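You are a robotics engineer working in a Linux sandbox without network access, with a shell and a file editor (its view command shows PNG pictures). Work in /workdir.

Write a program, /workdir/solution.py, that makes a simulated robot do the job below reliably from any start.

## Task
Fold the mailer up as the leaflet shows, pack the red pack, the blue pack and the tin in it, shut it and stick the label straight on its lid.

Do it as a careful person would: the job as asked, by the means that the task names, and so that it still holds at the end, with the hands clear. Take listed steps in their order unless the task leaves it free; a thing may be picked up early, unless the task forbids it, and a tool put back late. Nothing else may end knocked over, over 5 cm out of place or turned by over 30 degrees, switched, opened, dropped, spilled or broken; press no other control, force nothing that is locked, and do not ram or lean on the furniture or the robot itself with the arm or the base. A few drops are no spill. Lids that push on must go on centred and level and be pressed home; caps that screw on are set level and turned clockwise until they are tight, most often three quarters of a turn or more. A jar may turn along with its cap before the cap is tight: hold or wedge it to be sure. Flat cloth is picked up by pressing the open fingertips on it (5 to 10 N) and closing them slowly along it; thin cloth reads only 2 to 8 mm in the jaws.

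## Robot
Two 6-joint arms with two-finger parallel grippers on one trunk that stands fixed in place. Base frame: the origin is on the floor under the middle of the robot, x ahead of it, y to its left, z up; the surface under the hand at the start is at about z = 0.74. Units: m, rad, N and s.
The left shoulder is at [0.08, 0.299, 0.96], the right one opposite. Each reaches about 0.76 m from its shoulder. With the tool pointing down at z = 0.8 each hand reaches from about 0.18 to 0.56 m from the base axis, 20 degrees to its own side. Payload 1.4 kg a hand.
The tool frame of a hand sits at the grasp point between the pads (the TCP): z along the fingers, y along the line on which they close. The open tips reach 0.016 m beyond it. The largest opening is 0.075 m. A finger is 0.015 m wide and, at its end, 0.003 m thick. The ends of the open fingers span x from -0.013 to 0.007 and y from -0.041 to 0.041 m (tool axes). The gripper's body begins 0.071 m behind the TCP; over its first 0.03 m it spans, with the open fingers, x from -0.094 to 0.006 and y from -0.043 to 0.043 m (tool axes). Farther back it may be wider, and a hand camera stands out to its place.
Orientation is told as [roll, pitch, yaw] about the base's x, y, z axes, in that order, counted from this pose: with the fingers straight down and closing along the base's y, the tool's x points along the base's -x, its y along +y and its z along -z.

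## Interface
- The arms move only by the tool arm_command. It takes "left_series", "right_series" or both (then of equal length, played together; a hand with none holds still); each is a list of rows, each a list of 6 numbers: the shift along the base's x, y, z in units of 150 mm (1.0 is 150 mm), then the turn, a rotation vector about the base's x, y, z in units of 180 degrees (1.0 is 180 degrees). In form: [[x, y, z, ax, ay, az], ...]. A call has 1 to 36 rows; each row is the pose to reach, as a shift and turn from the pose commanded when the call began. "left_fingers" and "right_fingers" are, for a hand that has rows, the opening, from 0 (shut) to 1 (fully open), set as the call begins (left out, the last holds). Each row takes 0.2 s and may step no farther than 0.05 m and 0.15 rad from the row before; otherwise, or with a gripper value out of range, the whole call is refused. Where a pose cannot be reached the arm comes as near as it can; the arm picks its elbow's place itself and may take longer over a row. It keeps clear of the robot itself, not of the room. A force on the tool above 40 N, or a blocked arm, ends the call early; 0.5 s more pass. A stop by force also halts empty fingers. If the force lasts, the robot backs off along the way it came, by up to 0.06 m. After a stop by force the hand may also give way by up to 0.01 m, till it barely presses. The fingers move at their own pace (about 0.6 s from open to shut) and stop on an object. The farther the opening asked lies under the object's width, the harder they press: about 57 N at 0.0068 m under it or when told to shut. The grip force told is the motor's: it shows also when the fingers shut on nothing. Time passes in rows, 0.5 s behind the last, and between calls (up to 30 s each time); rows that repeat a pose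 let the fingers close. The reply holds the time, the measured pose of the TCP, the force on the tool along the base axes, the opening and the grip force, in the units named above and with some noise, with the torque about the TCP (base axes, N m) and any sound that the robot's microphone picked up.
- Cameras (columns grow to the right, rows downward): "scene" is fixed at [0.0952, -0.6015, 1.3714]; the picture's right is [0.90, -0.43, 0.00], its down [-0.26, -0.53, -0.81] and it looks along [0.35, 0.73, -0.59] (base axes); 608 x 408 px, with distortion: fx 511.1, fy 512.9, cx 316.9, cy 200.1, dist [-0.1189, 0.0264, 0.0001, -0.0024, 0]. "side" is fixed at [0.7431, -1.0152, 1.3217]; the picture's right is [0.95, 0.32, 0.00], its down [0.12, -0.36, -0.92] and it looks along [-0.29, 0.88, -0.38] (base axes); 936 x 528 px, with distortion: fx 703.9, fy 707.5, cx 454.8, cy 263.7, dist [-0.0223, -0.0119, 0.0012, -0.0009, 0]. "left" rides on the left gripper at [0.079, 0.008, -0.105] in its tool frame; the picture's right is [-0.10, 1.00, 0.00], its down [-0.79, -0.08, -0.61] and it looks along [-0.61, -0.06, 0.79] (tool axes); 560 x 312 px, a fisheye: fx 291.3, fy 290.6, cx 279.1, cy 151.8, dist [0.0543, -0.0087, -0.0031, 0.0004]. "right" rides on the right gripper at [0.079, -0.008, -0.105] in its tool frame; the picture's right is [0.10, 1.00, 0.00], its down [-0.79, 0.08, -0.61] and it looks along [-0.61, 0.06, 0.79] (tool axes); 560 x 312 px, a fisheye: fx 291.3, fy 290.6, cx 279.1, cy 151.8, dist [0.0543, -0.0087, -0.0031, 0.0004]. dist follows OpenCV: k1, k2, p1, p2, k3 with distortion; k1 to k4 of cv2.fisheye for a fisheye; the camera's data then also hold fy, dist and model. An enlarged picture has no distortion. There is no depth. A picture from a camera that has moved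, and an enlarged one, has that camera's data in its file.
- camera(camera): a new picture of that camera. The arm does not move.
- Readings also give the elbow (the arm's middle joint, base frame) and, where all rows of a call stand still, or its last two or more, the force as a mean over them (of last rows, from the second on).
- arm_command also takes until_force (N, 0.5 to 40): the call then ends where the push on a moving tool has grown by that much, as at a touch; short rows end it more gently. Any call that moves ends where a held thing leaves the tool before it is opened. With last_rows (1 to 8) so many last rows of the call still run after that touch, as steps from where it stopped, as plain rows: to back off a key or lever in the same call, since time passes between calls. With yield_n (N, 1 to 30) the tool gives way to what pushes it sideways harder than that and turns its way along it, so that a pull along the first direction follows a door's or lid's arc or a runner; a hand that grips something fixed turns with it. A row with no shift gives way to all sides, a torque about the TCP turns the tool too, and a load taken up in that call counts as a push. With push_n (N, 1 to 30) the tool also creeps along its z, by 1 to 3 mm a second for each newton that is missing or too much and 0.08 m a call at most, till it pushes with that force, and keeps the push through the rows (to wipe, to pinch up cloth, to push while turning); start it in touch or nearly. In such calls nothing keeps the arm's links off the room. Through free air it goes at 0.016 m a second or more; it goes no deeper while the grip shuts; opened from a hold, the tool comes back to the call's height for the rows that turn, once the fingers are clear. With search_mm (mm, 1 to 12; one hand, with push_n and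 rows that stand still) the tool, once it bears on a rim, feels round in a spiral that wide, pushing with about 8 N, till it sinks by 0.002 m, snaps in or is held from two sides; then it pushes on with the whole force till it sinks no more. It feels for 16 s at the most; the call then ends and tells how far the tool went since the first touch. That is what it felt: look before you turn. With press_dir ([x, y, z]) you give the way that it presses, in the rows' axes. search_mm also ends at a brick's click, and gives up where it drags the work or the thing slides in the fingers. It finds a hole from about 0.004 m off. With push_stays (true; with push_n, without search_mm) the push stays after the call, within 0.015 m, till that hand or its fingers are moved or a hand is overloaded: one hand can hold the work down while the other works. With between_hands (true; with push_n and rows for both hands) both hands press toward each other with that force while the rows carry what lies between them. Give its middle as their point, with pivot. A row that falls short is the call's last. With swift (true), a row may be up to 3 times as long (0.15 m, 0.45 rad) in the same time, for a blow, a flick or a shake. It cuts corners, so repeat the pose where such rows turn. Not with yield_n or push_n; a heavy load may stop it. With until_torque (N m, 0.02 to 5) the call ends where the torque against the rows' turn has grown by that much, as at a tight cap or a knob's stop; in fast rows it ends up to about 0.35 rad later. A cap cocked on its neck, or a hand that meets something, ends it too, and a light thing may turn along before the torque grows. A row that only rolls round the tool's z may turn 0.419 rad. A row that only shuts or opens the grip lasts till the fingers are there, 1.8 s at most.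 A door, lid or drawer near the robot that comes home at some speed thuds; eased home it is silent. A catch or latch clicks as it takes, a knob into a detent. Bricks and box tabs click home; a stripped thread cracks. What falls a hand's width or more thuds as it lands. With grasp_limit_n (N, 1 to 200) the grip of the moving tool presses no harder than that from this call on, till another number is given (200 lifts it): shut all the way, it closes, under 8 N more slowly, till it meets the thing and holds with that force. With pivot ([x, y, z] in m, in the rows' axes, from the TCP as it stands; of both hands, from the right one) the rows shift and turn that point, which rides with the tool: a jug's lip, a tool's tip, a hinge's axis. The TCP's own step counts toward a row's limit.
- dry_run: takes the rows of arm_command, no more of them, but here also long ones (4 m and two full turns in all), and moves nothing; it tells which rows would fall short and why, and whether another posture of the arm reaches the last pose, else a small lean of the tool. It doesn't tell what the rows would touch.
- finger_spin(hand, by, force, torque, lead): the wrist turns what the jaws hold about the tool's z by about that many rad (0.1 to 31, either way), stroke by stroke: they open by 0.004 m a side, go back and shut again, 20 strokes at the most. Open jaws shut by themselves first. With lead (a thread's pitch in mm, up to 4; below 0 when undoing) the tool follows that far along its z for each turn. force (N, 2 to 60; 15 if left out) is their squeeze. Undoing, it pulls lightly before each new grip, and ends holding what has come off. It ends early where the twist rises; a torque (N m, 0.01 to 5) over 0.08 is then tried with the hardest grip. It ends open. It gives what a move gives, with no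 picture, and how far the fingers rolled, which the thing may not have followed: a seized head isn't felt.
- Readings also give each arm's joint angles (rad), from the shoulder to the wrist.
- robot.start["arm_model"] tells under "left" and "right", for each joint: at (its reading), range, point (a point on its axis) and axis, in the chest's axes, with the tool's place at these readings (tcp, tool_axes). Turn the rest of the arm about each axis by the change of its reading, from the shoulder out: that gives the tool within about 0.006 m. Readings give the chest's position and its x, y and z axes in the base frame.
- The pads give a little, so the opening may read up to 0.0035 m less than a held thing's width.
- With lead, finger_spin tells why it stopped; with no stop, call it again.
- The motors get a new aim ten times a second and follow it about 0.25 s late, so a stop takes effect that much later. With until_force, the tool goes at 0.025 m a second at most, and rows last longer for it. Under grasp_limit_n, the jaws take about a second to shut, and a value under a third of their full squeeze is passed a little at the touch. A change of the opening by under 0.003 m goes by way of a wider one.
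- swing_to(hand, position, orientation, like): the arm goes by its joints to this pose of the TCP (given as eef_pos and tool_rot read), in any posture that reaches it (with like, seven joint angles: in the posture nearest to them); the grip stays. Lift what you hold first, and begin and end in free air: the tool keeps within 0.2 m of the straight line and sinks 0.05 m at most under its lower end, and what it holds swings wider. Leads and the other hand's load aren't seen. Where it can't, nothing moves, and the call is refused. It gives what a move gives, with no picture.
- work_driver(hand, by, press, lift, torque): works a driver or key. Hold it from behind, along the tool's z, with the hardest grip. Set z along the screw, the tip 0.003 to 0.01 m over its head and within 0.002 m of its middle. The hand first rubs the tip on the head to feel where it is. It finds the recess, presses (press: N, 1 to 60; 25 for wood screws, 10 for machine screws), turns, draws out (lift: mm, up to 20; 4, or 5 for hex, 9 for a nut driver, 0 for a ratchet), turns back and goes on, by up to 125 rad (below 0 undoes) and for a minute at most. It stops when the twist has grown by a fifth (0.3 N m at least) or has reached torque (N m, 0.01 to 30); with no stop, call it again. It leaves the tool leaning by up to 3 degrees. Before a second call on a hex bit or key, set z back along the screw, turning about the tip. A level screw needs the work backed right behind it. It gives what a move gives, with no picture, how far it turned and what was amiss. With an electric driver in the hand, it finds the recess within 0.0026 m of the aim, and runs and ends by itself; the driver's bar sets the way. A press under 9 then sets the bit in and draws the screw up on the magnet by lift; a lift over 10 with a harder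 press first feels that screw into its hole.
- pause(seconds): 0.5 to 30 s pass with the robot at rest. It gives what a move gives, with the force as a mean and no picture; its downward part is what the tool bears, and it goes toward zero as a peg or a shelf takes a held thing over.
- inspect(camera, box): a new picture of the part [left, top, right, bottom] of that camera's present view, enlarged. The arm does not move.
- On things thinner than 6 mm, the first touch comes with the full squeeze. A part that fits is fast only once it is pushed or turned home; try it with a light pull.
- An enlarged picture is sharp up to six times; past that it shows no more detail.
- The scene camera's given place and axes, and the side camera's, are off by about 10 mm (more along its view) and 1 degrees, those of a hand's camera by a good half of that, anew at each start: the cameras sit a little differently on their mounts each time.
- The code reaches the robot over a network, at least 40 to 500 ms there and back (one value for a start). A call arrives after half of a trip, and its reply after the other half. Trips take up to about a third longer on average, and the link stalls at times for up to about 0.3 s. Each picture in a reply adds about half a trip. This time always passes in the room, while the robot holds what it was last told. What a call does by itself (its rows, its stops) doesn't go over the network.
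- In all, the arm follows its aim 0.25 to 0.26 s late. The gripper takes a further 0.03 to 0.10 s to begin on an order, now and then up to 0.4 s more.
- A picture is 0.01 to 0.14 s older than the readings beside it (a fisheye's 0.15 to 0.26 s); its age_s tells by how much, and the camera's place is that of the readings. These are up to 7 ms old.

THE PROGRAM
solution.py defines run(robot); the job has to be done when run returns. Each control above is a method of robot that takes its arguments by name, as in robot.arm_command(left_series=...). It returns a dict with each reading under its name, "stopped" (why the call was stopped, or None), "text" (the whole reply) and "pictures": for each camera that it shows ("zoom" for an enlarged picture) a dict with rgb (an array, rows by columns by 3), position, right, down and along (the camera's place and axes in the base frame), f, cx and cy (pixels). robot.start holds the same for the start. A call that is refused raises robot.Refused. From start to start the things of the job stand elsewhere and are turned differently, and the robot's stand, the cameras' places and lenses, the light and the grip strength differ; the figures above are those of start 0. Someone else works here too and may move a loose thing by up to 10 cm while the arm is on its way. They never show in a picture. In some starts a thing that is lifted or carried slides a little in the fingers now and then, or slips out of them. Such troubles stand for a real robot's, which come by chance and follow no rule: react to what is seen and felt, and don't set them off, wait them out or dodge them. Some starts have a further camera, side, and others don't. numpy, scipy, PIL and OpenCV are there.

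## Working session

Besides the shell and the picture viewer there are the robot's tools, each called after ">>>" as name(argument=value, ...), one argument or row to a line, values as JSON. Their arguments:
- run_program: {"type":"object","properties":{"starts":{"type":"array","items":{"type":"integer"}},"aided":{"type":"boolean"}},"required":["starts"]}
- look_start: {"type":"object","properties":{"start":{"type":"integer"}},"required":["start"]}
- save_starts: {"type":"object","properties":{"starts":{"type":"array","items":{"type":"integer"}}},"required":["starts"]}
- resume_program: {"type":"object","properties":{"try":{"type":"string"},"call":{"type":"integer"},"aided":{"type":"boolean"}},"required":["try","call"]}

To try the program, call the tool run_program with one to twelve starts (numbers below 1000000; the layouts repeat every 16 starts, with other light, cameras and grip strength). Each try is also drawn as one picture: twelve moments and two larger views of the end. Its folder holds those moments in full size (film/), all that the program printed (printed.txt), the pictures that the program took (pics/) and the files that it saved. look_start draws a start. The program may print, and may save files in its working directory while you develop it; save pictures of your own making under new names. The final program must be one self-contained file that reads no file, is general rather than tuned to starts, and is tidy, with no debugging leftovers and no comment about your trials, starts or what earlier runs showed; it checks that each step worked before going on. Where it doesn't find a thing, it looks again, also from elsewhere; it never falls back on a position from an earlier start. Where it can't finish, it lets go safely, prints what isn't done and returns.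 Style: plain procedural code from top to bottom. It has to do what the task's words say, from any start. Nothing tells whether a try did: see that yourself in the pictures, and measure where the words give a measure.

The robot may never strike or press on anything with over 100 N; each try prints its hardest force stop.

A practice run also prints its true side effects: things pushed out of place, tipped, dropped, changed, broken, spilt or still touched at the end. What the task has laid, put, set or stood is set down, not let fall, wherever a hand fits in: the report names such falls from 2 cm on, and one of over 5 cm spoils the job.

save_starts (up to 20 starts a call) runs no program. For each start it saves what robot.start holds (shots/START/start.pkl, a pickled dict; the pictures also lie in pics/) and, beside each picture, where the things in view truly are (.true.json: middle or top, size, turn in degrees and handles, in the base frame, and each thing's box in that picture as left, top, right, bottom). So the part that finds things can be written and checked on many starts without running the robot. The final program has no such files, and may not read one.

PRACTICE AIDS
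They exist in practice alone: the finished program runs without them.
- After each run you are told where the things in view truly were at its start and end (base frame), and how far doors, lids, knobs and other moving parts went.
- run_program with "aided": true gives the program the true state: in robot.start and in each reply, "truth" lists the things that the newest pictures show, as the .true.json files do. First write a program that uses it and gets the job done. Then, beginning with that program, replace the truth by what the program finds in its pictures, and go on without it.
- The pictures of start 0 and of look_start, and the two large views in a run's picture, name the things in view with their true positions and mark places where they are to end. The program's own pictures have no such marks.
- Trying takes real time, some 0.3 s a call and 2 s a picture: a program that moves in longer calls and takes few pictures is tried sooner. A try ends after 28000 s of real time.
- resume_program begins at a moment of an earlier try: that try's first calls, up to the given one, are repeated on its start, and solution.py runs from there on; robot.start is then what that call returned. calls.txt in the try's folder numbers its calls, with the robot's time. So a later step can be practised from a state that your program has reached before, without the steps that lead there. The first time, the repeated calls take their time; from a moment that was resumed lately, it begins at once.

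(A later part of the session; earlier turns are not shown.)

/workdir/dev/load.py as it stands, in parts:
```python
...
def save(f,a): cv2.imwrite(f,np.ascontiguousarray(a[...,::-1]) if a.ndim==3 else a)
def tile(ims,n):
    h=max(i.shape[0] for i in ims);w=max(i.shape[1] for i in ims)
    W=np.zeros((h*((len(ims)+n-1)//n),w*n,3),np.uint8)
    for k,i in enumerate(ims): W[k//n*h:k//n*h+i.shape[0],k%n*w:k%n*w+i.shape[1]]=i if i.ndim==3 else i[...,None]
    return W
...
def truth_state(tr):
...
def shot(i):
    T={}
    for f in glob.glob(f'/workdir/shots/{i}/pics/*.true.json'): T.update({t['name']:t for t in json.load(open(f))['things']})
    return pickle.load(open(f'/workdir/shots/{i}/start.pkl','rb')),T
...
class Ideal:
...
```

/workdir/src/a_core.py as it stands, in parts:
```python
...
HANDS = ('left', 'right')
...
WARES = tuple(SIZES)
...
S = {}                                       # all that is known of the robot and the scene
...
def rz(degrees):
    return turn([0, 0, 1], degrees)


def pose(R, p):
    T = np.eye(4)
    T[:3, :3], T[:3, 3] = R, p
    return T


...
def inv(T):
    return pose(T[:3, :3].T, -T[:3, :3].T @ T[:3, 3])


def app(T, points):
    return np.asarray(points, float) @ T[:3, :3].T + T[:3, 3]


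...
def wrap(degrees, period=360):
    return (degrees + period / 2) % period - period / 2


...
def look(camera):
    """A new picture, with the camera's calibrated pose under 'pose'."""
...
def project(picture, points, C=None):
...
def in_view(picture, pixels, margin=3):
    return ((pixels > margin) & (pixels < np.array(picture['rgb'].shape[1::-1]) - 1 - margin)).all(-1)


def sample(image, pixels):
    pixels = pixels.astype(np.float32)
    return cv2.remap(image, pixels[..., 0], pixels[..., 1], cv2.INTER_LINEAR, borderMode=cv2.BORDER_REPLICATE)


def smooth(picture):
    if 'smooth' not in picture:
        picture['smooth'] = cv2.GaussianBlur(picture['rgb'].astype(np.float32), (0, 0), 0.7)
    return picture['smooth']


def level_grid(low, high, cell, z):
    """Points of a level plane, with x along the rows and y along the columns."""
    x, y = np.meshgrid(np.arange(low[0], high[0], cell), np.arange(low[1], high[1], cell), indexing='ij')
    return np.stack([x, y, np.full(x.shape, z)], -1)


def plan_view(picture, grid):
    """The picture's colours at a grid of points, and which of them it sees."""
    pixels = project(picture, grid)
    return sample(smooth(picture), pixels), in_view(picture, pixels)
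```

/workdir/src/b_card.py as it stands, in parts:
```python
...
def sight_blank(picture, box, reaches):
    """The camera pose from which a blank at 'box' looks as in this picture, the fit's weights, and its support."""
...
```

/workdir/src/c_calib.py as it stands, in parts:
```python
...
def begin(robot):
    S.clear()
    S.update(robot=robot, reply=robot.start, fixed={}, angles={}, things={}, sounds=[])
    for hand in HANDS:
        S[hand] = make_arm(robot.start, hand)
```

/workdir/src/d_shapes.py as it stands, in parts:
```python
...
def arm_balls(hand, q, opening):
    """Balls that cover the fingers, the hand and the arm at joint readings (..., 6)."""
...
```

```bash
cd /workdir; cat src/h_pack.py src/i_shut.py src/j_label.py; cat dev/load.py; cat solution.py
```

```text
# ---------------------------------------------------------------- packing

BERTHS = {'tin': (15, 0), 'red pack': (8, -52), 'blue pack': (8, 52)}


def berth(name):
    """A ware's pose as it is set down; the packs tip a little, so that the fingers clear the side walls."""
    u, v = BERTHS[name]
    return S['box'] @ pose(rx(4 * np.sign(v)), [u / 1000, v / 1000, HALF * (1 + abs(np.sign(v))) + SIZES[name][2] / 2])


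def pack_work():
    return {'left': [berth(name) @ grasp_on(name, 42) for name in WARES]}


def pack(name):
    step('pack')  #DEV
    grasp = pick(name, [(35, -0.006), (42, -0.004)] + [(25, -0.016)] * (name != 'tin'))
    T = berth(name) @ grasp
    go('left', raised(T, 0.075))
    move({'left': [raised(T, 0.035)]})
    settle(['left'])
    move({'left': [(T, -UP)]}, speed=0.05)
    tell('  set down %.1f ' % (1000 * S['reply']['left_width']) + tip('left'), [])  #DEV
    fingers({'left': SIZES[name][1] + 0.004}, grasp_limit_n=200)
    S['left']['load'] = np.zeros((0, 4))
    move({'left': [T, shift(way('left', -0.015, -0.006 * np.sign(BERTHS[name][1]), 0.07)) @ T]})
# ---------------------------------------------------------------- shutting the lid

def wing_path(hand, start=0):
    """One finger of the open hand folds a wing over, so that the other comes to lie behind the lid."""
    wing, marks = 'wing ' + letter(hand), [start - 18, start + 25, 115, 138]
    path = [against(hand, wing, {wing: a, 'back': np.interp(a, marks, [min(S['angles']['back'], 91), 92.5, 92, 91]),
                                 'lid': np.interp(a, marks, [0, 7, 2, -2])}, (166, 123),
                    (np.interp(a, [0, 100], [70, 90]), np.interp(a, [0, 138], [-5, 0]), 42),
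                    np.interp(a, marks, [0, 3.8 if start < 20 else 1.5, 2.2, 2.5]))
            for a in np.linspace(marks[0], marks[-1], 8)]
    return [(T @ shift([0, -0.03 * side_of(hand), 0]), force) for T, force in path]


def fold_wing(hand):
    step('wing')  #DEV
    path = wing_path(hand, S['angles'].get('wing ' + letter(hand), 0))
    go(hand, shift(way(hand, 0, 0.035, 0)) @ path[0][0], 0.058)
    move({hand: path}, speed=0.07, spin=0.8)
    tell('  wing ' + tip(hand), ['back', 'lid', 'wing ' + letter(hand)])  #DEV
    S[hand]['opening'] = 0.0115
    move({hand: [at(hand, 52, 59, 108, 90, 0, 42)]}, speed=0.02, wait=16)
    look(hand);tell('  wing %.1f ' % (S['reply'][hand + '_width'] * 1000) + tip(hand), ['back', 'lid', 'wing ' + letter(hand)])  #DEV
    S[hand]['opening'] = 0.075
    move({hand: [aimed(hand), at(hand, 32, 62, 108, 90, 0, 42), at(hand, 32, 115, 125, 90, 0, 42)]})
    S['angles']['wing ' + letter(hand)] = 92


def tuck_grip(angle):
    return gripping('left', 'tuck', {'tuck': angle}, (252, 48), 62, -1)


def crease_tuck():
    step('crease')  #DEV
    take('left', tuck_grip(0))
    S['angles'].update(lid=4, tuck=76)
    move({'left': [tuck_grip(40), (tuck_grip(78), -UP)]}, spin=0.8)
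    tell('  crease ' + tip('left'), ['back', 'lid', 'tuck'])  #DEV


def astride(lid, depth, push=0, drag=0, behind=0):
    """The right hand's jaws astride the corner between the lid and the tuck flap; the deeper, the sharper they bend it."""
    M = carried('lid', {'back': 91, 'lid': lid}, 'floor') @ inv(carried('lid', {'back': 90, 'lid': 17}, 'floor'))
    return M @ at('right', 18 + behind, -8, 165 - depth, -90, 0, 28), M[:3, :3] @ way('right', -drag, 0, -push)


def on_lid(lid, back, force=0):
    """The rear finger of the open right hand on the lid."""
    T, force = against('right', 'lid', {'back': 91, 'lid': lid}, (202, -8), (-90, back, 28), force)
    return T @ shift([0, -S['right']['opening'] / 2 * np.sign(T[:3, 1] @ S['box'][:3, 0]), 0]), force


def steer(hand, path):
    """Go through a path step by step, adding whatever force it takes to keep the fingertips on it."""
    extra = np.zeros(3)
    for T, force in path:
        move({hand: [(T, force + extra)]}, speed=0.06)
        extra = np.clip(extra - lag(hand) * [120, 120, 240], -3, 3)
        tell('  steer ' + tip(hand), ['back', 'lid', 'tuck'])  #DEV


def tuck_in():
    step('tuck')  #DEV
    go('right', astride(4, -15)[0], 0.044)
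    settle(['right'])
    move({'right': [astride(4, 1, 3.5, -1)]}, speed=0.04)
    look('side');tell('  landed ' + tip('right'))  #DEV
    release('left', 0.016, 0.05)
    tell('  handed ' + tip('right'));snap((0,0,90),cam='side')  #DEV
    pin = touching(at('left', 5, 93, 59.5, -20, -12, 38), -UP)
    go('left', raised(pin, 0.008), 0)
    settle(['left'])
    move({'left': [raised(pin, -0.001), (pin, -13 * UP)]}, speed=0.03)
    look('side');tell('  pin ' + tip('left') + tip('right'))  #DEV
    steer('right', [astride(4, 11, 4.8, -1.2, 2), astride(4, 19, 3.8, -1, 5)])
    S['right']['opening'] = 0.03
    steer('right', [astride(8, 22, 3, 1.5), astride(20, 22, 3, 3)])
    steer('right', [astride(lid, 22, 2.8, 2.5) for lid in (35, 50, 62, 72)])
    S['right']['opening'] = 0.034
    move({'right': [on_lid(73, -5, 1.5)]}, speed=0.05)
    look('side');tell('  off ' + tip('right'));snap(cam='side')  #DEV
    S['right']['opening'] = 0.046
    move({'right': [on_lid(90, -5, 3), on_lid(90, -5, 6)]}, speed=0.04, wait=15)
    look('side');tell('  pressed ' + tip('right'));snap(cam='side')  #DEV
    S['angles'].update(lid=90, tuck=90)
    let_go('left', 0.04)
    let_go('right', 0.04)
# ---------------------------------------------------------------- the label
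# Its frame: origin in its middle, x from the end that overhangs the feeder toward the other.

def label_grip(bend, slant, camera):
    """Jaws on the label's free end, which they bend upward, with the wrist to the right of it by 'slant'."""
    R = ry(bend) @ rz(180 + slant)
    wrist, beside = R[:, 0], camera * R[:, 1]
    return pose(np.c_[beside, np.cross(beside, wrist), -wrist], [-0.026, -0.0002 * slant, 0.007])


def take_label(grip):
    step('label')  #DEV
    T = S['label'] @ grip
    go('right', S['label'] @ shift([-0.02, 0, 0]) @ grip, 0.04)
    settle(['right'])
    move({'right': [T]}, speed=0.03)
    settle(['right'], rounds=1)
    peek('under')  #DEV
    fingers({'right': 0})
    peek('pinched')  #DEV
    move({'right': [S['label'] @ shift(p) @ grip for p in ([0.003, 0, 0.02], [0.012, 0, 0.045])]}, speed=0.03)
    peek('half')  #DEV
    move({'right': [S['label'] @ shift(p) @ grip for p in ([0.015, 0, 0.09],)]}, speed=0.03)
    peek('lifted')  #DEV


def stick_label(grip):
    step('stick')  #DEV
    place = S['box'] @ shift([0.002, -0.015, 0.0595])
    arc = [place @ shift([0.07 - 0.074 * np.cos(a), 0, 0.074 * np.sin(a) - 0.007]) @ grip for a in np.radians([55, 40, 25, 12])]
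    go('right', raised(arc[0], 0.035))
    move({'right': [raised(arc[0], 0.015)]})
    peek('over')  #DEV
    move({'right': arc[:2]}, speed=0.04)
    peek('touch')  #DEV
    move({'right': arc[2:]}, speed=0.04)
    peek('laid')  #DEV
    T = roomiest('left', ([touching(at('left', 30, -5, 59.5, *lean), -UP)] for lean in product((-90, -60, -30, -120), (0, 12, 24), (40, 50))))[0]
    go('left', raised(T, 0.015), 0)
    move({'left': [(T, -4 * UP)]}, speed=0.04)
    fingers({'right': 0.012})
    peek('open')  #DEV
    move({'right': [shift(way('left', -0.035, 0, 0.01)) @ aimed('right')]}, speed=0.03)
    peek('off')  #DEV
    stand_by('right')
    let_go('left')
    stand_by('left')
    peek('end')  #DEV
import glob,pickle,time,json,os,sys
for _f in sorted(glob.glob('/workdir/src/[a-z]_*.py')): exec(compile(open(_f).read(),_f,'exec'))
np.set_printoptions(precision=2,suppress=True,linewidth=170)
def save(f,a): cv2.imwrite(f,np.ascontiguousarray(a[...,::-1]) if a.ndim==3 else a)
def tile(ims,n):
    h=max(i.shape[0] for i in ims);w=max(i.shape[1] for i in ims)
    W=np.zeros((h*((len(ims)+n-1)//n),w*n,3),np.uint8)
    for k,i in enumerate(ims): W[k//n*h:k//n*h+i.shape[0],k%n*w:k%n*w+i.shape[1]]=i if i.ndim==3 else i[...,None]
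    return W
NAMES={'front':'front wall','back':'back wall','lid':'lid','tuck':'tuck flap'}
for _n,_s in(('L','left'),('R','right')):
    for _k,_l in(('front ear','front ear'),('back ear','back ear'),('outer','outer wall'),('top','wall top'),('inner','inner wall'),('wing','lid wing')): NAMES[_k+' '+_n]=_s+' '+_l
def truth_state(tr):
    T={t['name']:t for t in tr or []}; m=T.get('mailer')
    ang={k:T['mailer '+v]['now'] for k,v in NAMES.items() if 'mailer '+v in T}
    if m is None: return None,ang
    a=m['yaw']+90;U=rz(a)[:,0]
    for w,e in(('back',1),('front',-1)):
        for n,k in(('left',1),('right',-1)):
            for p in(w+' ear',)+(('lid wing',) if e>0 else()):
                t=T.get(f'mailer {n} {p}')
                if t and w not in ang: x=np.array(t['axis'])*k*e;ang[w]=np.degrees(np.arctan2(x[2],e*x@U))-(ang.get('lid',0) if 'wing' in p else 0)
    if 'outer L' in ang and 'outer R' in ang:
        d=np.subtract(T['mailer left outer wall']['pivot'],T['mailer right outer wall']['pivot']); a+=np.clip(wrap(np.degrees(np.arctan2(-d[0],d[1]))-a),-.4,.4)
    return lying(m['centre'][0],m['centre'][1],a),ang
def shot(i):
    T={}
    for f in glob.glob(f'/workdir/shots/{i}/pics/*.true.json'): T.update({t['name']:t for t in json.load(open(f))['things']})
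    return pickle.load(open(f'/workdir/shots/{i}/start.pkl','rb')),T
def draw(p,box,ang,C=None,col=(0,255,0),img=None):
    im=p['rgb'].copy() if img is None else img; F=panel_frames(box,ang)
    for i,n in enumerate(PANELS):
        uv=project(p,app(F[n],RIM[RIM_PANEL==i]),C); uv=np.int32(uv[in_view(p,uv,0)]+.5); im[uv[:,1],uv[:,0]]=col
    return im
class Counter:
    def __init__(s,robot,n=0,start=None): s.r=robot;s.n=n;s.start=start or robot.start;s.Refused=robot.Refused;s.truth=robot.start.get('truth')
    def __getattr__(s,k):
        def f(**kw):
            s.n+=1; r=getattr(s.r,k)(**kw); s.truth=r.get('truth') or s.truth
            ex={a:b for a,b in r.items() if not a.startswith(('left_','right_','chest','left joints','right joints')) and a not in('text','time','truth','pictures','taken') and b}
            if ex and k!='inspect': print('   [call %d]'%s.n,ex)
            return r
        return f
LOG=[];T0=time.time()
def mark(name):
    d={k:v for k,v in S.items() if k!='robot'}; pickle.dump((d,S['robot'].n,S['robot'].start),open(f'state_{name}.pkl','wb'))
    print(f"MARK {name} call {S['robot'].n} t={S['reply']['time']} real={time.time()-T0:.0f}",flush=True)
class Fake:
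    start={};Refused=Exception
def restore(robot,run,name):
    d,n,start=pickle.load(open(glob.glob(f'/workdir/runs/{run}*/state_{name}.pkl')[0],'rb')); S.clear();S.update(d); S['robot']=Counter(robot or Fake,n,start)
    for h in HANDS: S[h].setdefault('push',np.zeros(3));S[h].setdefault('load',np.zeros((0,4)))
    S.setdefault('things',{});S.setdefault('sounds',[])
def tell(tag='',keys=None):
    M,a=truth_state(S['robot'].truth)
    m=[t for t in S['robot'].truth or [] if t['name']=='mailer']
    print(tag,'' if M is None else 'box d(%.0f %.0f %.1f) z%.0f tilt %s'%(*(app(inv(S['box']),M[:3,3])[:2]*1000),wrap(heading(M)-heading(S['box'])),m[0]['centre'][2]*1000,m[0]['tilt']),
      {k:round(v) for k,v in a.items() if (abs(v)>0.6 if keys is None else k in keys)},flush=True)
def tip(h):
    B=inv(S['box']); return '%s at %s aim %s F %s'%(h[0],(app(B,where(h)[:3,3])*1000).round(1),(app(B,aimed(h)[:3,3])*1000).round(0),(B[:3,:3]@S['reply'][h+'_ft_force']).round(0))
FILM=[]
def snap(at=(0,0,30),rad=0.13,cam='scene',tag=''):
    p=dict(S['robot'].start['pictures'][cam]);p['pose']=camera_pose(p);P=app(S['box'],np.array(at)/1000)
    c=project(p,P); s=rad*p['f']/app(inv(p['pose']),P)[2]; H,W=p['rgb'].shape[:2]
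    im=S['robot'].inspect(camera=cam,box=[int(max(0,c[0]-s)),int(max(0,c[1]-s)),int(min(W,c[0]+s)),int(min(H,c[1]+s))])['pictures']['zoom']['rgb']
    film(im,tag)
def film(im,tag=''):
    im=cv2.resize(im,(600,int(600*im.shape[0]/im.shape[1])),interpolation=cv2.INTER_AREA); cv2.putText(im,f'{len(FILM)} {tag}',(4,18),0,0.6,(255,0,0),2); FILM.append(im)
    k=(len(FILM)-1)//12; save(f'/workdir/tmp/film{k}.jpg',tile(FILM[12*k:],3))
def true_box():
    """dev: follow the box by truth, keeping the calibration's gauge"""
    M,a=truth_state(S['robot'].truth)
    if M is None: print('no truth');return
    if 'gauge' not in S: S['gauge']=S['box']@inv(M)
    S['box']=S['gauge']@M
import threading
def watchdog(seconds):
    def bark(): print('WATCHDOG',flush=True); os._exit(3)
    t=threading.Timer(seconds,bark); t.daemon=True; t.start()
watchdog(globals().get('LIMIT',600))
def true_things(tr):
    for t in tr or []:
        if t['name'] in('red pack','blue pack','tin'): S['things'][t['name']]=(pose(rz(t['yaw']),t['centre']),np.array(t['size'])/2)
        if t['name']=='label' and 'feeder' not in S['things']: S['things']['feeder']=(pose(rz(wrap(t['yaw']+90,180)),t['centre'])@shift([.03,0,-.0375]),np.array([.072,.06,.039]))
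def true_angles():
    S['angles'].update(truth_state(S['robot'].truth)[1])

WORST={};STEP=['']
def monitor():
    """dev: record the least clearances of all tracks"""
    plain=send
    def f(tracks,*a,**k):
        for h,t in tracks.items():
            t=np.array(t);c=clearances(h,t,S[h]['opening'],S['angles']);r=S[h]['range']
            c['room']=np.minimum(t-r[:,0],r[:,1]-t).min(1)*.0573
            bl=arm_balls(h,t,S[h]['opening']);bl=(bl[0][:,:-10],bl[1][:-10]);del c['things'],c['mailer'],c['table'],c['body']
            c.update({n:block_gap(bl,b) for n,b in dict(S['things'],mast=MAST).items() if STEP[0] not in('aside','pack')})
            for n in c:
                key=(STEP[0]+" "+h[0],n);WORST[key]=min(WORST.get(key,99),c[n].min()*1000)
        return plain(tracks,*a,**k)
    globals()['send']=f
def step(name): STEP[0]=name
def worst():
    lim=dict(things=10,pedestal=3,partner=3,room=2)
    print('  tight:',' '.join(f'{k[0]}/{k[1]}={v:.0f}' for k,v in WORST.items() if v<lim.get(k[1],8)));WORST.clear()
class Ideal:
    Refused=Exception;truth=None;n=0
    def __init__(s,start): s.start=start;s.t=0
    def arm_command(s,**k):
        s.t+=.8+.2*len(k.get('left_series',k.get('right_series')));s.n+=1
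        r=dict(s.start,stopped=None,time=round(s.t,1))
        for h in HANDS:
            T=chain(S[h],S[h]['aim'])[0];r[h+'_eef_pos']=T[:3,3];r[h+'_tool_rot']=Rotation.from_matrix(T[:3,:3]@DOWN).as_euler('xyz')
            r[h+'_joint angles']=np.insert(S[h]['aim'],2,0);r[h+'_ft_force']=-S[h]['push'];r[h+'_width']=S[h]['opening']
        return r
    def pause(s,seconds): s.t+=seconds;return S['reply']
def offline(box,layout=None):
    st,T=shot(layout or 0);begin(Ideal(st));S['box']=lying(*box) if box else truth_state(T.values())[0]
    for h in HANDS: S[h]['aim']=parked(h);S[h]['sent']=chain(S[h],S[h]['aim'])[0]
    if layout is not None: true_things(T.values())
    g=globals();g['tell']=g['snap']=g['mark']=g['observe']=lambda *a,**k:None
BOXES=[(.35,.0,0),(.36,.12,-12),(.36,-.1,12),(.43,.1,10),(.43,-.08,-12),(.352,.043,16),(.38,0,-15)]
def observe(*a,**k):
    look('scene');tell('observe');true_box();true_angles()
def dev(robot,run,name):
    restore(robot,run,name);monitor()
def quiet(): print(' '*1500+'.')
def dev_shift(name,xy):
    P=S['things'][name][0];T=pose(rz(wrap(heading(P)+20,180)-20)@DOWN,[*P[:2,3],TABLE+.005]);G=pose(T[:3,:3],[*xy,TABLE+.005])
    go('left',raised(T,.04),.075);move({'left':[T]});fingers({'left':0});move({'left':[raised(T,.04),raised(G,.04),G]});fingers({'left':.07});move({'left':[raised(G,.05)]});P[:2,3]=xy
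def locate(name):
    if isinstance(S['robot'],Ideal): return
    old=S['things'][name][0];look('left');true_things([t for t in S['robot'].truth if t['name']==name]);P,h=S['things'][name]
    if P is not old: P=S['gauge']@P;S['things'][name]=(pose(rz(heading(old)+(0 if name=='tin' else wrap(heading(P)-heading(old),180))),P[:3,3]),h)
EDGE=[.19,.19,.19,.17,.30,.20,.17,.27,.29,.29,.22,.23,.23,.34,.23,.23]
FOOT=[.66,.62,.66,.615,.78,.68,.615,.75,.76,.76,.68,.70,.70,.82,.72,.69]
WALL=[.49,.49,.49,.48,.52,.49,.49,.52,.50,.50,.50,.50,.495,.50,.51,.51]
def true_room(i):
    true_things(shot(i)[1].values());S['things']['tin'][0][:3,:3]=np.eye(3);S['edge']=EDGE[i]
    S['things'].update(wall=(shift([.5,WALL[i]+.5,1]),np.array([1,.5,1])),leaflet=(shift([FOOT[i]+.2,.1,.8]),np.array([.2,.25,.15])))

def peek(tag,hand='right'):
    P=where(hand)[:3,3] if tag!='end' else app(S['box'],[0,0,.06]);film(look(hand)['rgb'],tag);l=[t for t in S['robot'].truth or [] if t['name']=='label']
    snap(app(inv(S['box']),P)*1000,.09,'side',tag);print('  ',tag,tip(hand),'w%.1f'%(S['reply'][hand+'_width']*1000),[{k:v for k,v in t.items() if k not in('name','box')} for t in l])
def true_label(i):
    l=shot(i)[1]['label'];S['label']=S.get('gauge',np.eye(4))@pose(rz(wrap(l['yaw']+90,180)),l['centre'])
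LIMIT=1100
exec(open('/workdir/dev/load.py').read())
def run(robot):
    dev(robot,'057_start12','packed')
    try:
        take_front('left',np.array([.40,.0,4]));press_down('left',12);observe();fold_wing('right');stand_by('right')
        press_down('left',0);release('left',.03,.05);stand_by('left');observe()
        take_front('right',np.array([.405,-.02,-7]));press_down('right',12);observe();fold_wing('left');observe()
        crease_tuck();press_down('right',0);release('right',.03,.05);observe();mark('creased')
        tuck_in();stand_by('right');stand_by('left');observe();snap();S['reply']=S['robot'].pause(seconds=5);observe();mark('shut')
    except Trouble as e: print('TROUBLE',STEP,e);snap()
    worst();quiet();quiet()
```

```bash
cd /workdir; tail -3 runs/068*/calls.txt | cut -c1-200; grep -n MARK runs/0[56]*/printed.txt | cut -c1-120; cat > tmp/v1.py <<'E'
exec(open('/workdir/dev/load.py').read())
ims=[]
for i in (1,8,11):
    st,T=shot(i)
    for c in ('scene','left','right'): ims.append(st['pictures'][c]['rgb'])
save('tmp/a.jpg',tile(ims,3))
E
python3 tmp/v1.py; cat tmp/dry.py; cat tmp/f2.py; cat all16
```

```text
355 744.2 s inspect
356 750.4 s pause
357 750.9 s camera
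runs/050_start12/printed.txt:6:MARK earsL call 153 t=336.5 real=89
runs/051_start12/printed.txt:9:MARK overback call 80 t=163.2 real=106
runs/051_start12/printed.txt:13:MARK back call 98 t=200.3 real=165
runs/051_start12/printed.txt:22:MARK overfront call 126 t=277.6 real=278
runs/051_start12/printed.txt:26:MARK front call 144 t=311.2 real=321
runs/051_start12/printed.txt:32:MARK earsL call 160 t=357.6 real=402
runs/051_start12/printed.txt:45:MARK left call 184 t=393.5 real=465
runs/051_start12/printed.txt:51:MARK earsR call 200 t=443.8 real=541
runs/051_start12/printed.txt:63:MARK right call 223 t=478.6 real=599
runs/053_start12/printed.txt:4:MARK back call 92 t=191.8 real=45
runs/053_start12/printed.txt:10:MARK overfront call 120 t=265.2 real=158
runs/053_start12/printed.txt:13:MARK front call 127 t=282.4 real=178
runs/053_start12/printed.txt:19:MARK earsL call 142 t=330.4 real=258
runs/053_start12/printed.txt:31:MARK left call 165 t=365.9 real=329
runs/054_start12/printed.txt:14:MARK half call 163 t=391.0 real=349
runs/055_start12/printed.txt:13:MARK left call 165 t=374.7 real=95
runs/055_start12/printed.txt:19:MARK earsR call 179 t=421.8 real=189
runs/055_start12/printed.txt:30:MARK right call 201 t=463.4 real=271
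runs/056_start12/printed.txt:12:MARK left call 165 t=374.4 real=111
runs/056_start12/printed.txt:18:MARK earsR call 178 t=418.0 real=204
runs/056_start12/printed.txt:31:MARK right call 201 t=463.2 real=320
runs/057_start12/printed.txt:20:MARK left call 173 t=390.4 real=165
runs/057_start12/printed.txt:26:MARK earsR call 187 t=435.4 real=264
runs/057_start12/printed.txt:44:MARK right call 216 t=491.8 real=402
runs/057_start12/printed.txt:51:MARK packed call 275 t=598.5 real=555
runs/059_start12/printed.txt:25:MARK creased call 343 t=716.1 real=221
runs/059_start12/printed.txt:35:MARK shut call 369 t=762.1 real=275
runs/060_start12/printed.txt:21:MARK creased call 326 t=698.7 real=179
runs/060_start12/printed.txt:34:MARK shut call 358 t=753.4 real=266
runs/061_start12/printed.txt:13:MARK creased call 315 t=683.3 real=135
runs/062_start12/printed.txt:15:MARK creased call 319 t=694.6 real=214
runs/062_start12/printed.txt:28:MARK shut call 353 t=751.9 real=329
runs/063_start12/printed.txt:13:MARK creased call 314 t=684.0 real=185
runs/063_start12/printed.txt:26:MARK shut call 348 t=741.0 real=297
runs/064_start12/printed.txt:13:MARK creased call 314 t=684.3 real=182
runs/064_start12/printed.txt:25:MARK shut call 349 t=745.4 real=305
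runs/065_start12/printed.txt:13:MARK creased call 314 t=683.9 real=183
runs/065_start12/printed.txt:24:MARK shut call 346 t=738.8 real=297
runs/066_start12/printed.txt:13:MARK creased call 317 t=691.6 real=203
runs/066_start12/printed.txt:30:MARK shut call 354 t=750.4 real=289
runs/066_start12/printed.txt:35:MARK label call 371 t=773.3 real=319
runs/067_start12/printed.txt:13:MARK creased call 314 t=684.0 real=130
runs/067_start12/printed.txt:30:MARK shut call 350 t=737.2 real=210
runs/068_start12/printed.txt:13:MARK creased call 314 t=684.5 real=146
runs/068_start12/printed.txt:30:MARK shut call 357 t=750.4 real=244
exec(open('/workdir/solution.py').read())
def dev(robot,a,b):
    restore(None,a,b);S['robot']=Ideal(S['robot'].start);monitor()
peek=quiet=look=true_box=tell=snap=mark=observe=film=lambda *a,**k:None
holds=lambda n:True
run(None);print('sim time',round(S['robot'].t))
exec(open('/workdir/dev/load.py').read())
holds=lambda n:True
monitor()
for i in map(int,sys.argv[1:]):
    print('LAYOUT',i);offline(None,i);true_room(i);t=time.time()
    try: raise_wall('back',lambda:first_work('left','front'));raise_wall('front',dict)
    except Trouble as e: print('TROUBLE',STEP,e)
    worst();print('  sim',round(S['robot'].t),'cpu',round(time.time()-t))
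#!/bin/bash
f=$1;shift;a=();b=();k=0;for i in "$@"; do if ((k%2)); then b+=($i); else a+=($i); fi; k=$((k+1)); done
(timeout 560 python3 $f ${a[@]} > tmp/o1.txt 2>&1 &  timeout 560 python3 $f ${b[@]} > tmp/o2.txt 2>&1; wait); cat tmp/o1.txt tmp/o2.txt | sed "s/  */ /g; s/'//g; s/ 0\./ ./g; s/\[ /[/g"
```

View /workdir/tmp/a.jpg

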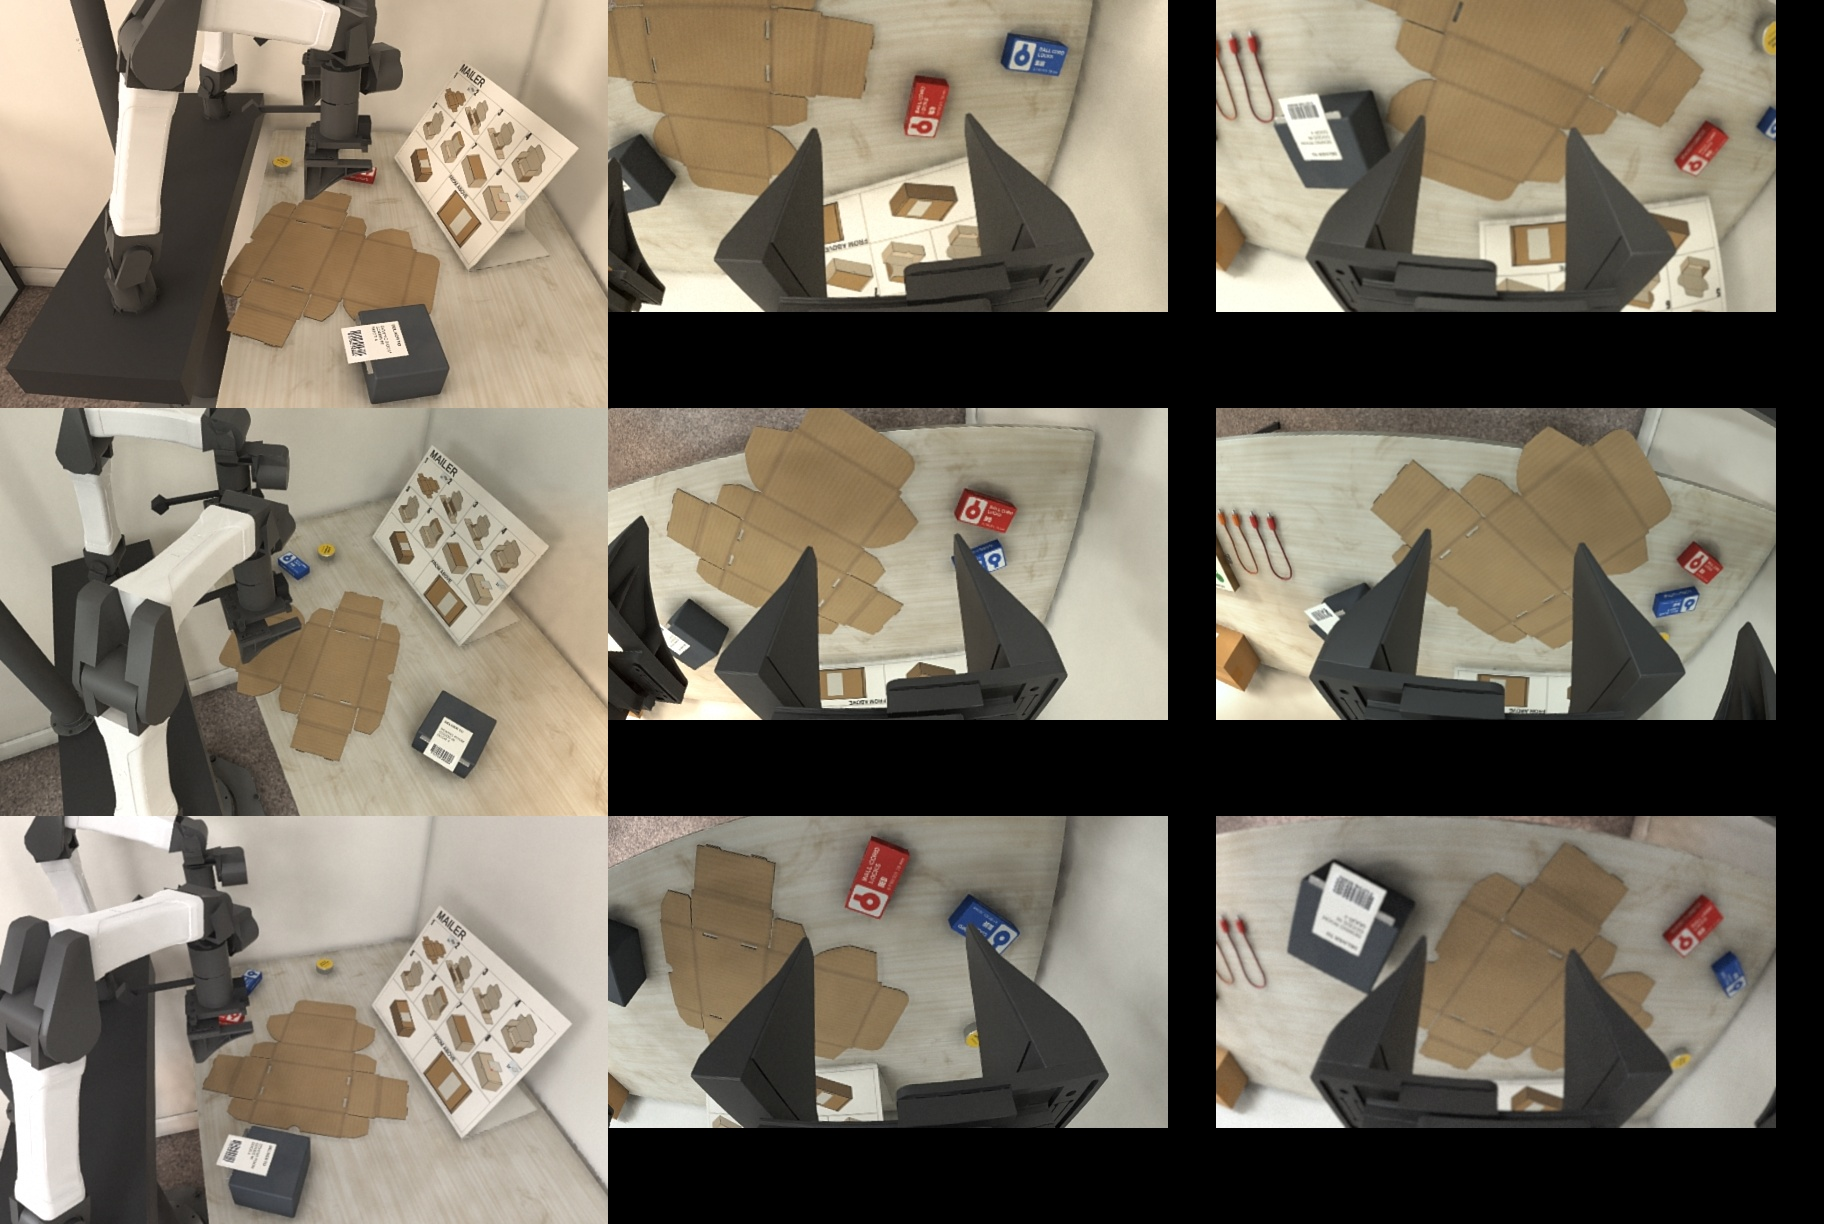

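```bash
cd /workdir; python3 - <<'E'
import re
def sub(f,a,b):
    s=open(f).read(); assert s.count(a)==1,(f,a,s.count(a)); open(f,'w').write(s.replace(a,b))
s=open('src/a_core.py').read()
i=s.index("def plan_view(picture, grid):")
s=s[:i]+'''def unhidden(picture):
    """Where the robot does not stand in its own picture."""
    if 'unhidden' not in picture:
        mask = np.ones(picture['rgb'].shape[:2], np.uint8)
        for hand in HANDS:
            middles, radii = arm_balls(hand, picture['joints'][hand], picture['widths'][hand])
            local = app(inv(picture['pose']), middles)
            distances = np.linalg.norm(local, axis=1)
            ahead = (distances > radii + 0.03) & (local[:, 2] > 0.25 * distances)
            for pixel, size in zip(project(picture, middles[ahead]), ((1.1 * radii + 0.004) / distances)[ahead]):
                cv2.circle(mask, np.int32(pixel).tolist(), int(size * picture['f']) + 3, 0, -1)
        picture['unhidden'] = np.float32(cv2.morphologyEx(mask, cv2.MORPH_OPEN, np.ones((11, 11))))
    return picture['unhidden']


def plan_view(picture, grid):
    """The picture's balanced colours at a grid of points, and which of them it sees."""
    pixels = project(picture, grid)
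    return (sample(smooth(picture), pixels) * S['gains'].get(picture['camera'], 1),
            in_view(picture, pixels) & (sample(unhidden(picture), pixels) > 0.5))


def mosaic(pictures, grid, measure):
    """A measure of colour at a grid of points, as a mean over the pictures in which near views count most."""
    total, weights = 0, 1e-9
    for picture in pictures:
        rgb, seen = plan_view(picture, grid)
        weight = seen / ((grid - picture['pose'][:3, 3]) ** 2).sum(-1) ** 2
        total, weights = total + weight * measure(rgb), weights + weight
    return np.float32(total / weights)
'''
open('src/a_core.py','w').write(s)
sub('src/c_calib.py',"fixed={}, angles={}","fixed={}, gains={}, angles={}")
E
cat >> dev/load.py <<'E'

def start_pictures(i):
    """dev: a start's pictures, placed on the true blank"""
    st,T=shot(i);begin(Ideal(st));S['box']=truth_state(T.values())[0];Ideal.camera=lambda s,camera:s.start
    P=[look(c) for c in('scene','left','right')]
    for p in P:
        unhidden(p);p['pose'],_,p['support']=sight_blank(p,S['box'],(36,18,8,4,2) if p['camera']!='scene' else (18,8,4,2))
    return P,T
E
cat > tmp/v1.py <<'E'
exec(open('/workdir/dev/load.py').read())
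ims=[]
for i in range(16):
    P,T=start_pictures(i);out=[]
    for p in P:
        rgb,seen=plan_view(p,app(S['box'],RIM-0.012*RIM_NORMAL)[None]);g=np.float32([170,130,95]/np.median(rgb[seen],0));S['gains'][p['camera']]=g
        if i in(1,8,11): ims.append(np.uint8(np.clip(p['rgb']*g+(1-unhidden(p))[...,None]*[0,60,0],0,255)))
    for p in P[:2]:
      for n in WARES:
        t=T[n];G=app(pose(rz(t['yaw']),t['centre']),level_grid((-.03,-.015) if n!='tin' else(-.012,-.012),(.03,.015)if n!='tin' else(.012,.012),.002,.011));rgb,seen=plan_view(p,G)
        if seen.mean()>.9: out.append(p['camera'][0]+n[0]+str(np.int32(np.median(rgb[seen],0))))
    for p in P[::2]:
        t=T['label'];L=pose(rz(wrap(t['yaw']+90,180)),t['centre'])
        for nm,lo,hi,z in(('L',(-.02,-.025),(.04,.025),0),('F',(.055,-.04),(.09,.04),0)):
            rgb,seen=plan_view(p,app(L,level_grid(lo,hi,.002,z)))
            if seen.mean()>.9: out.append(p['camera'][0]+nm+str(np.int32(np.median(rgb[seen],0))))
    print(i,[p['support'] for p in P],*out)
save('tmp/a.jpg',tile(ims,3))
E
python3 tmp/v1.py | sed 's/  */ /g; s/\[ /[/g'
```

```text
0 [343, 204, 236] lr[193 69 63] lb[88 112 176] sL[313 288 279] sF[92 90 93]
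1 [298, 197, 206] st[193 147 57] lr[192 80 72] lb[81 97 150] sL[300 279 277] sF[91 88 92] rL[280 259 262] rF[89 86 90]
2 [331, 214, 244] st[210 160 50] lt[197 149 48] sL[278 269 279] sF[84 85 94] rL[197 186 199] rF[85 83 90]
3 [347, 218, 241] st[216 165 59] sr[230 94 86] sb[92 109 154] lt[225 172 58] lr[233 95 86] sL[318 288 273] sF[106 102 105] rF[104 99 102]
4 [360, 197, 251] st[214 160 52] sr[181 87 78] sb[100 112 158] lt[209 159 50] lr[186 78 71] sL[284 258 254] sF[92 87 91]
5 [341, 230, 249] lt[221 169 53] lb[74 94 149] sL[310 280 269] sF[92 90 94] rL[298 260 250] rF[94 91 95]
6 [323, 210, 229] st[206 156 41] sr[172 77 68] sb[101 118 168] lt[203 155 46] sL[301 274 262] sF[100 97 99] rF[100 95 99]
7 [338, 297, 282] st[202 152 46] sr[154 65 58] sb[86 103 150] lt[208 158 43] lr[153 56 49] sL[278 250 240] sF[87 84 87] rL[291 262 254] rF[92 88 92]
8 [313, 291, 260] st[202 154 46] lr[166 65 57] sL[278 253 243] sF[81 77 79]
9 [280, 205, 235] st[197 146 45] sb[95 112 159] lt[216 163 48] lb[101 119 172] sL[254 223 220] sF[79 75 77]
10 [371, 283, 274] st[277 212 49] sr[185 88 78] sb[139 162 229] lt[260 205 64] sL[308 302 307] sF[105 102 106]
11 [358, 279, 270] st[205 156 54] lr[189 75 69] sL[275 252 241] sF[82 79 83] rL[276 252 242] rF[85 82 86]
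12 [360, 267, 284] st[208 156 44] sr[151 62 55] sb[85 103 152] lt[197 147 40] lr[150 58 51] lb[84 99 147] sL[269 244 226] sF[87 83 86]
13 [336, 267, 262] st[195 146 45] sb[89 102 142] lr[180 71 63] sL[239 208 206] sF[89 84 86] rL[247 215 208]
14 [360, 297, 308] st[196 153 61] sr[225 101 92] sb[103 122 180] lt[211 164 61] lr[242 104 96] sL[316 298 292] sF[100 97 102] rL[314 306 303]
15 [342, 323, 313] st[197 148 49] sb[102 114 160] lr[159 61 55] sL[266 249 248] sF[87 83 86] rF[89 85 88]
```

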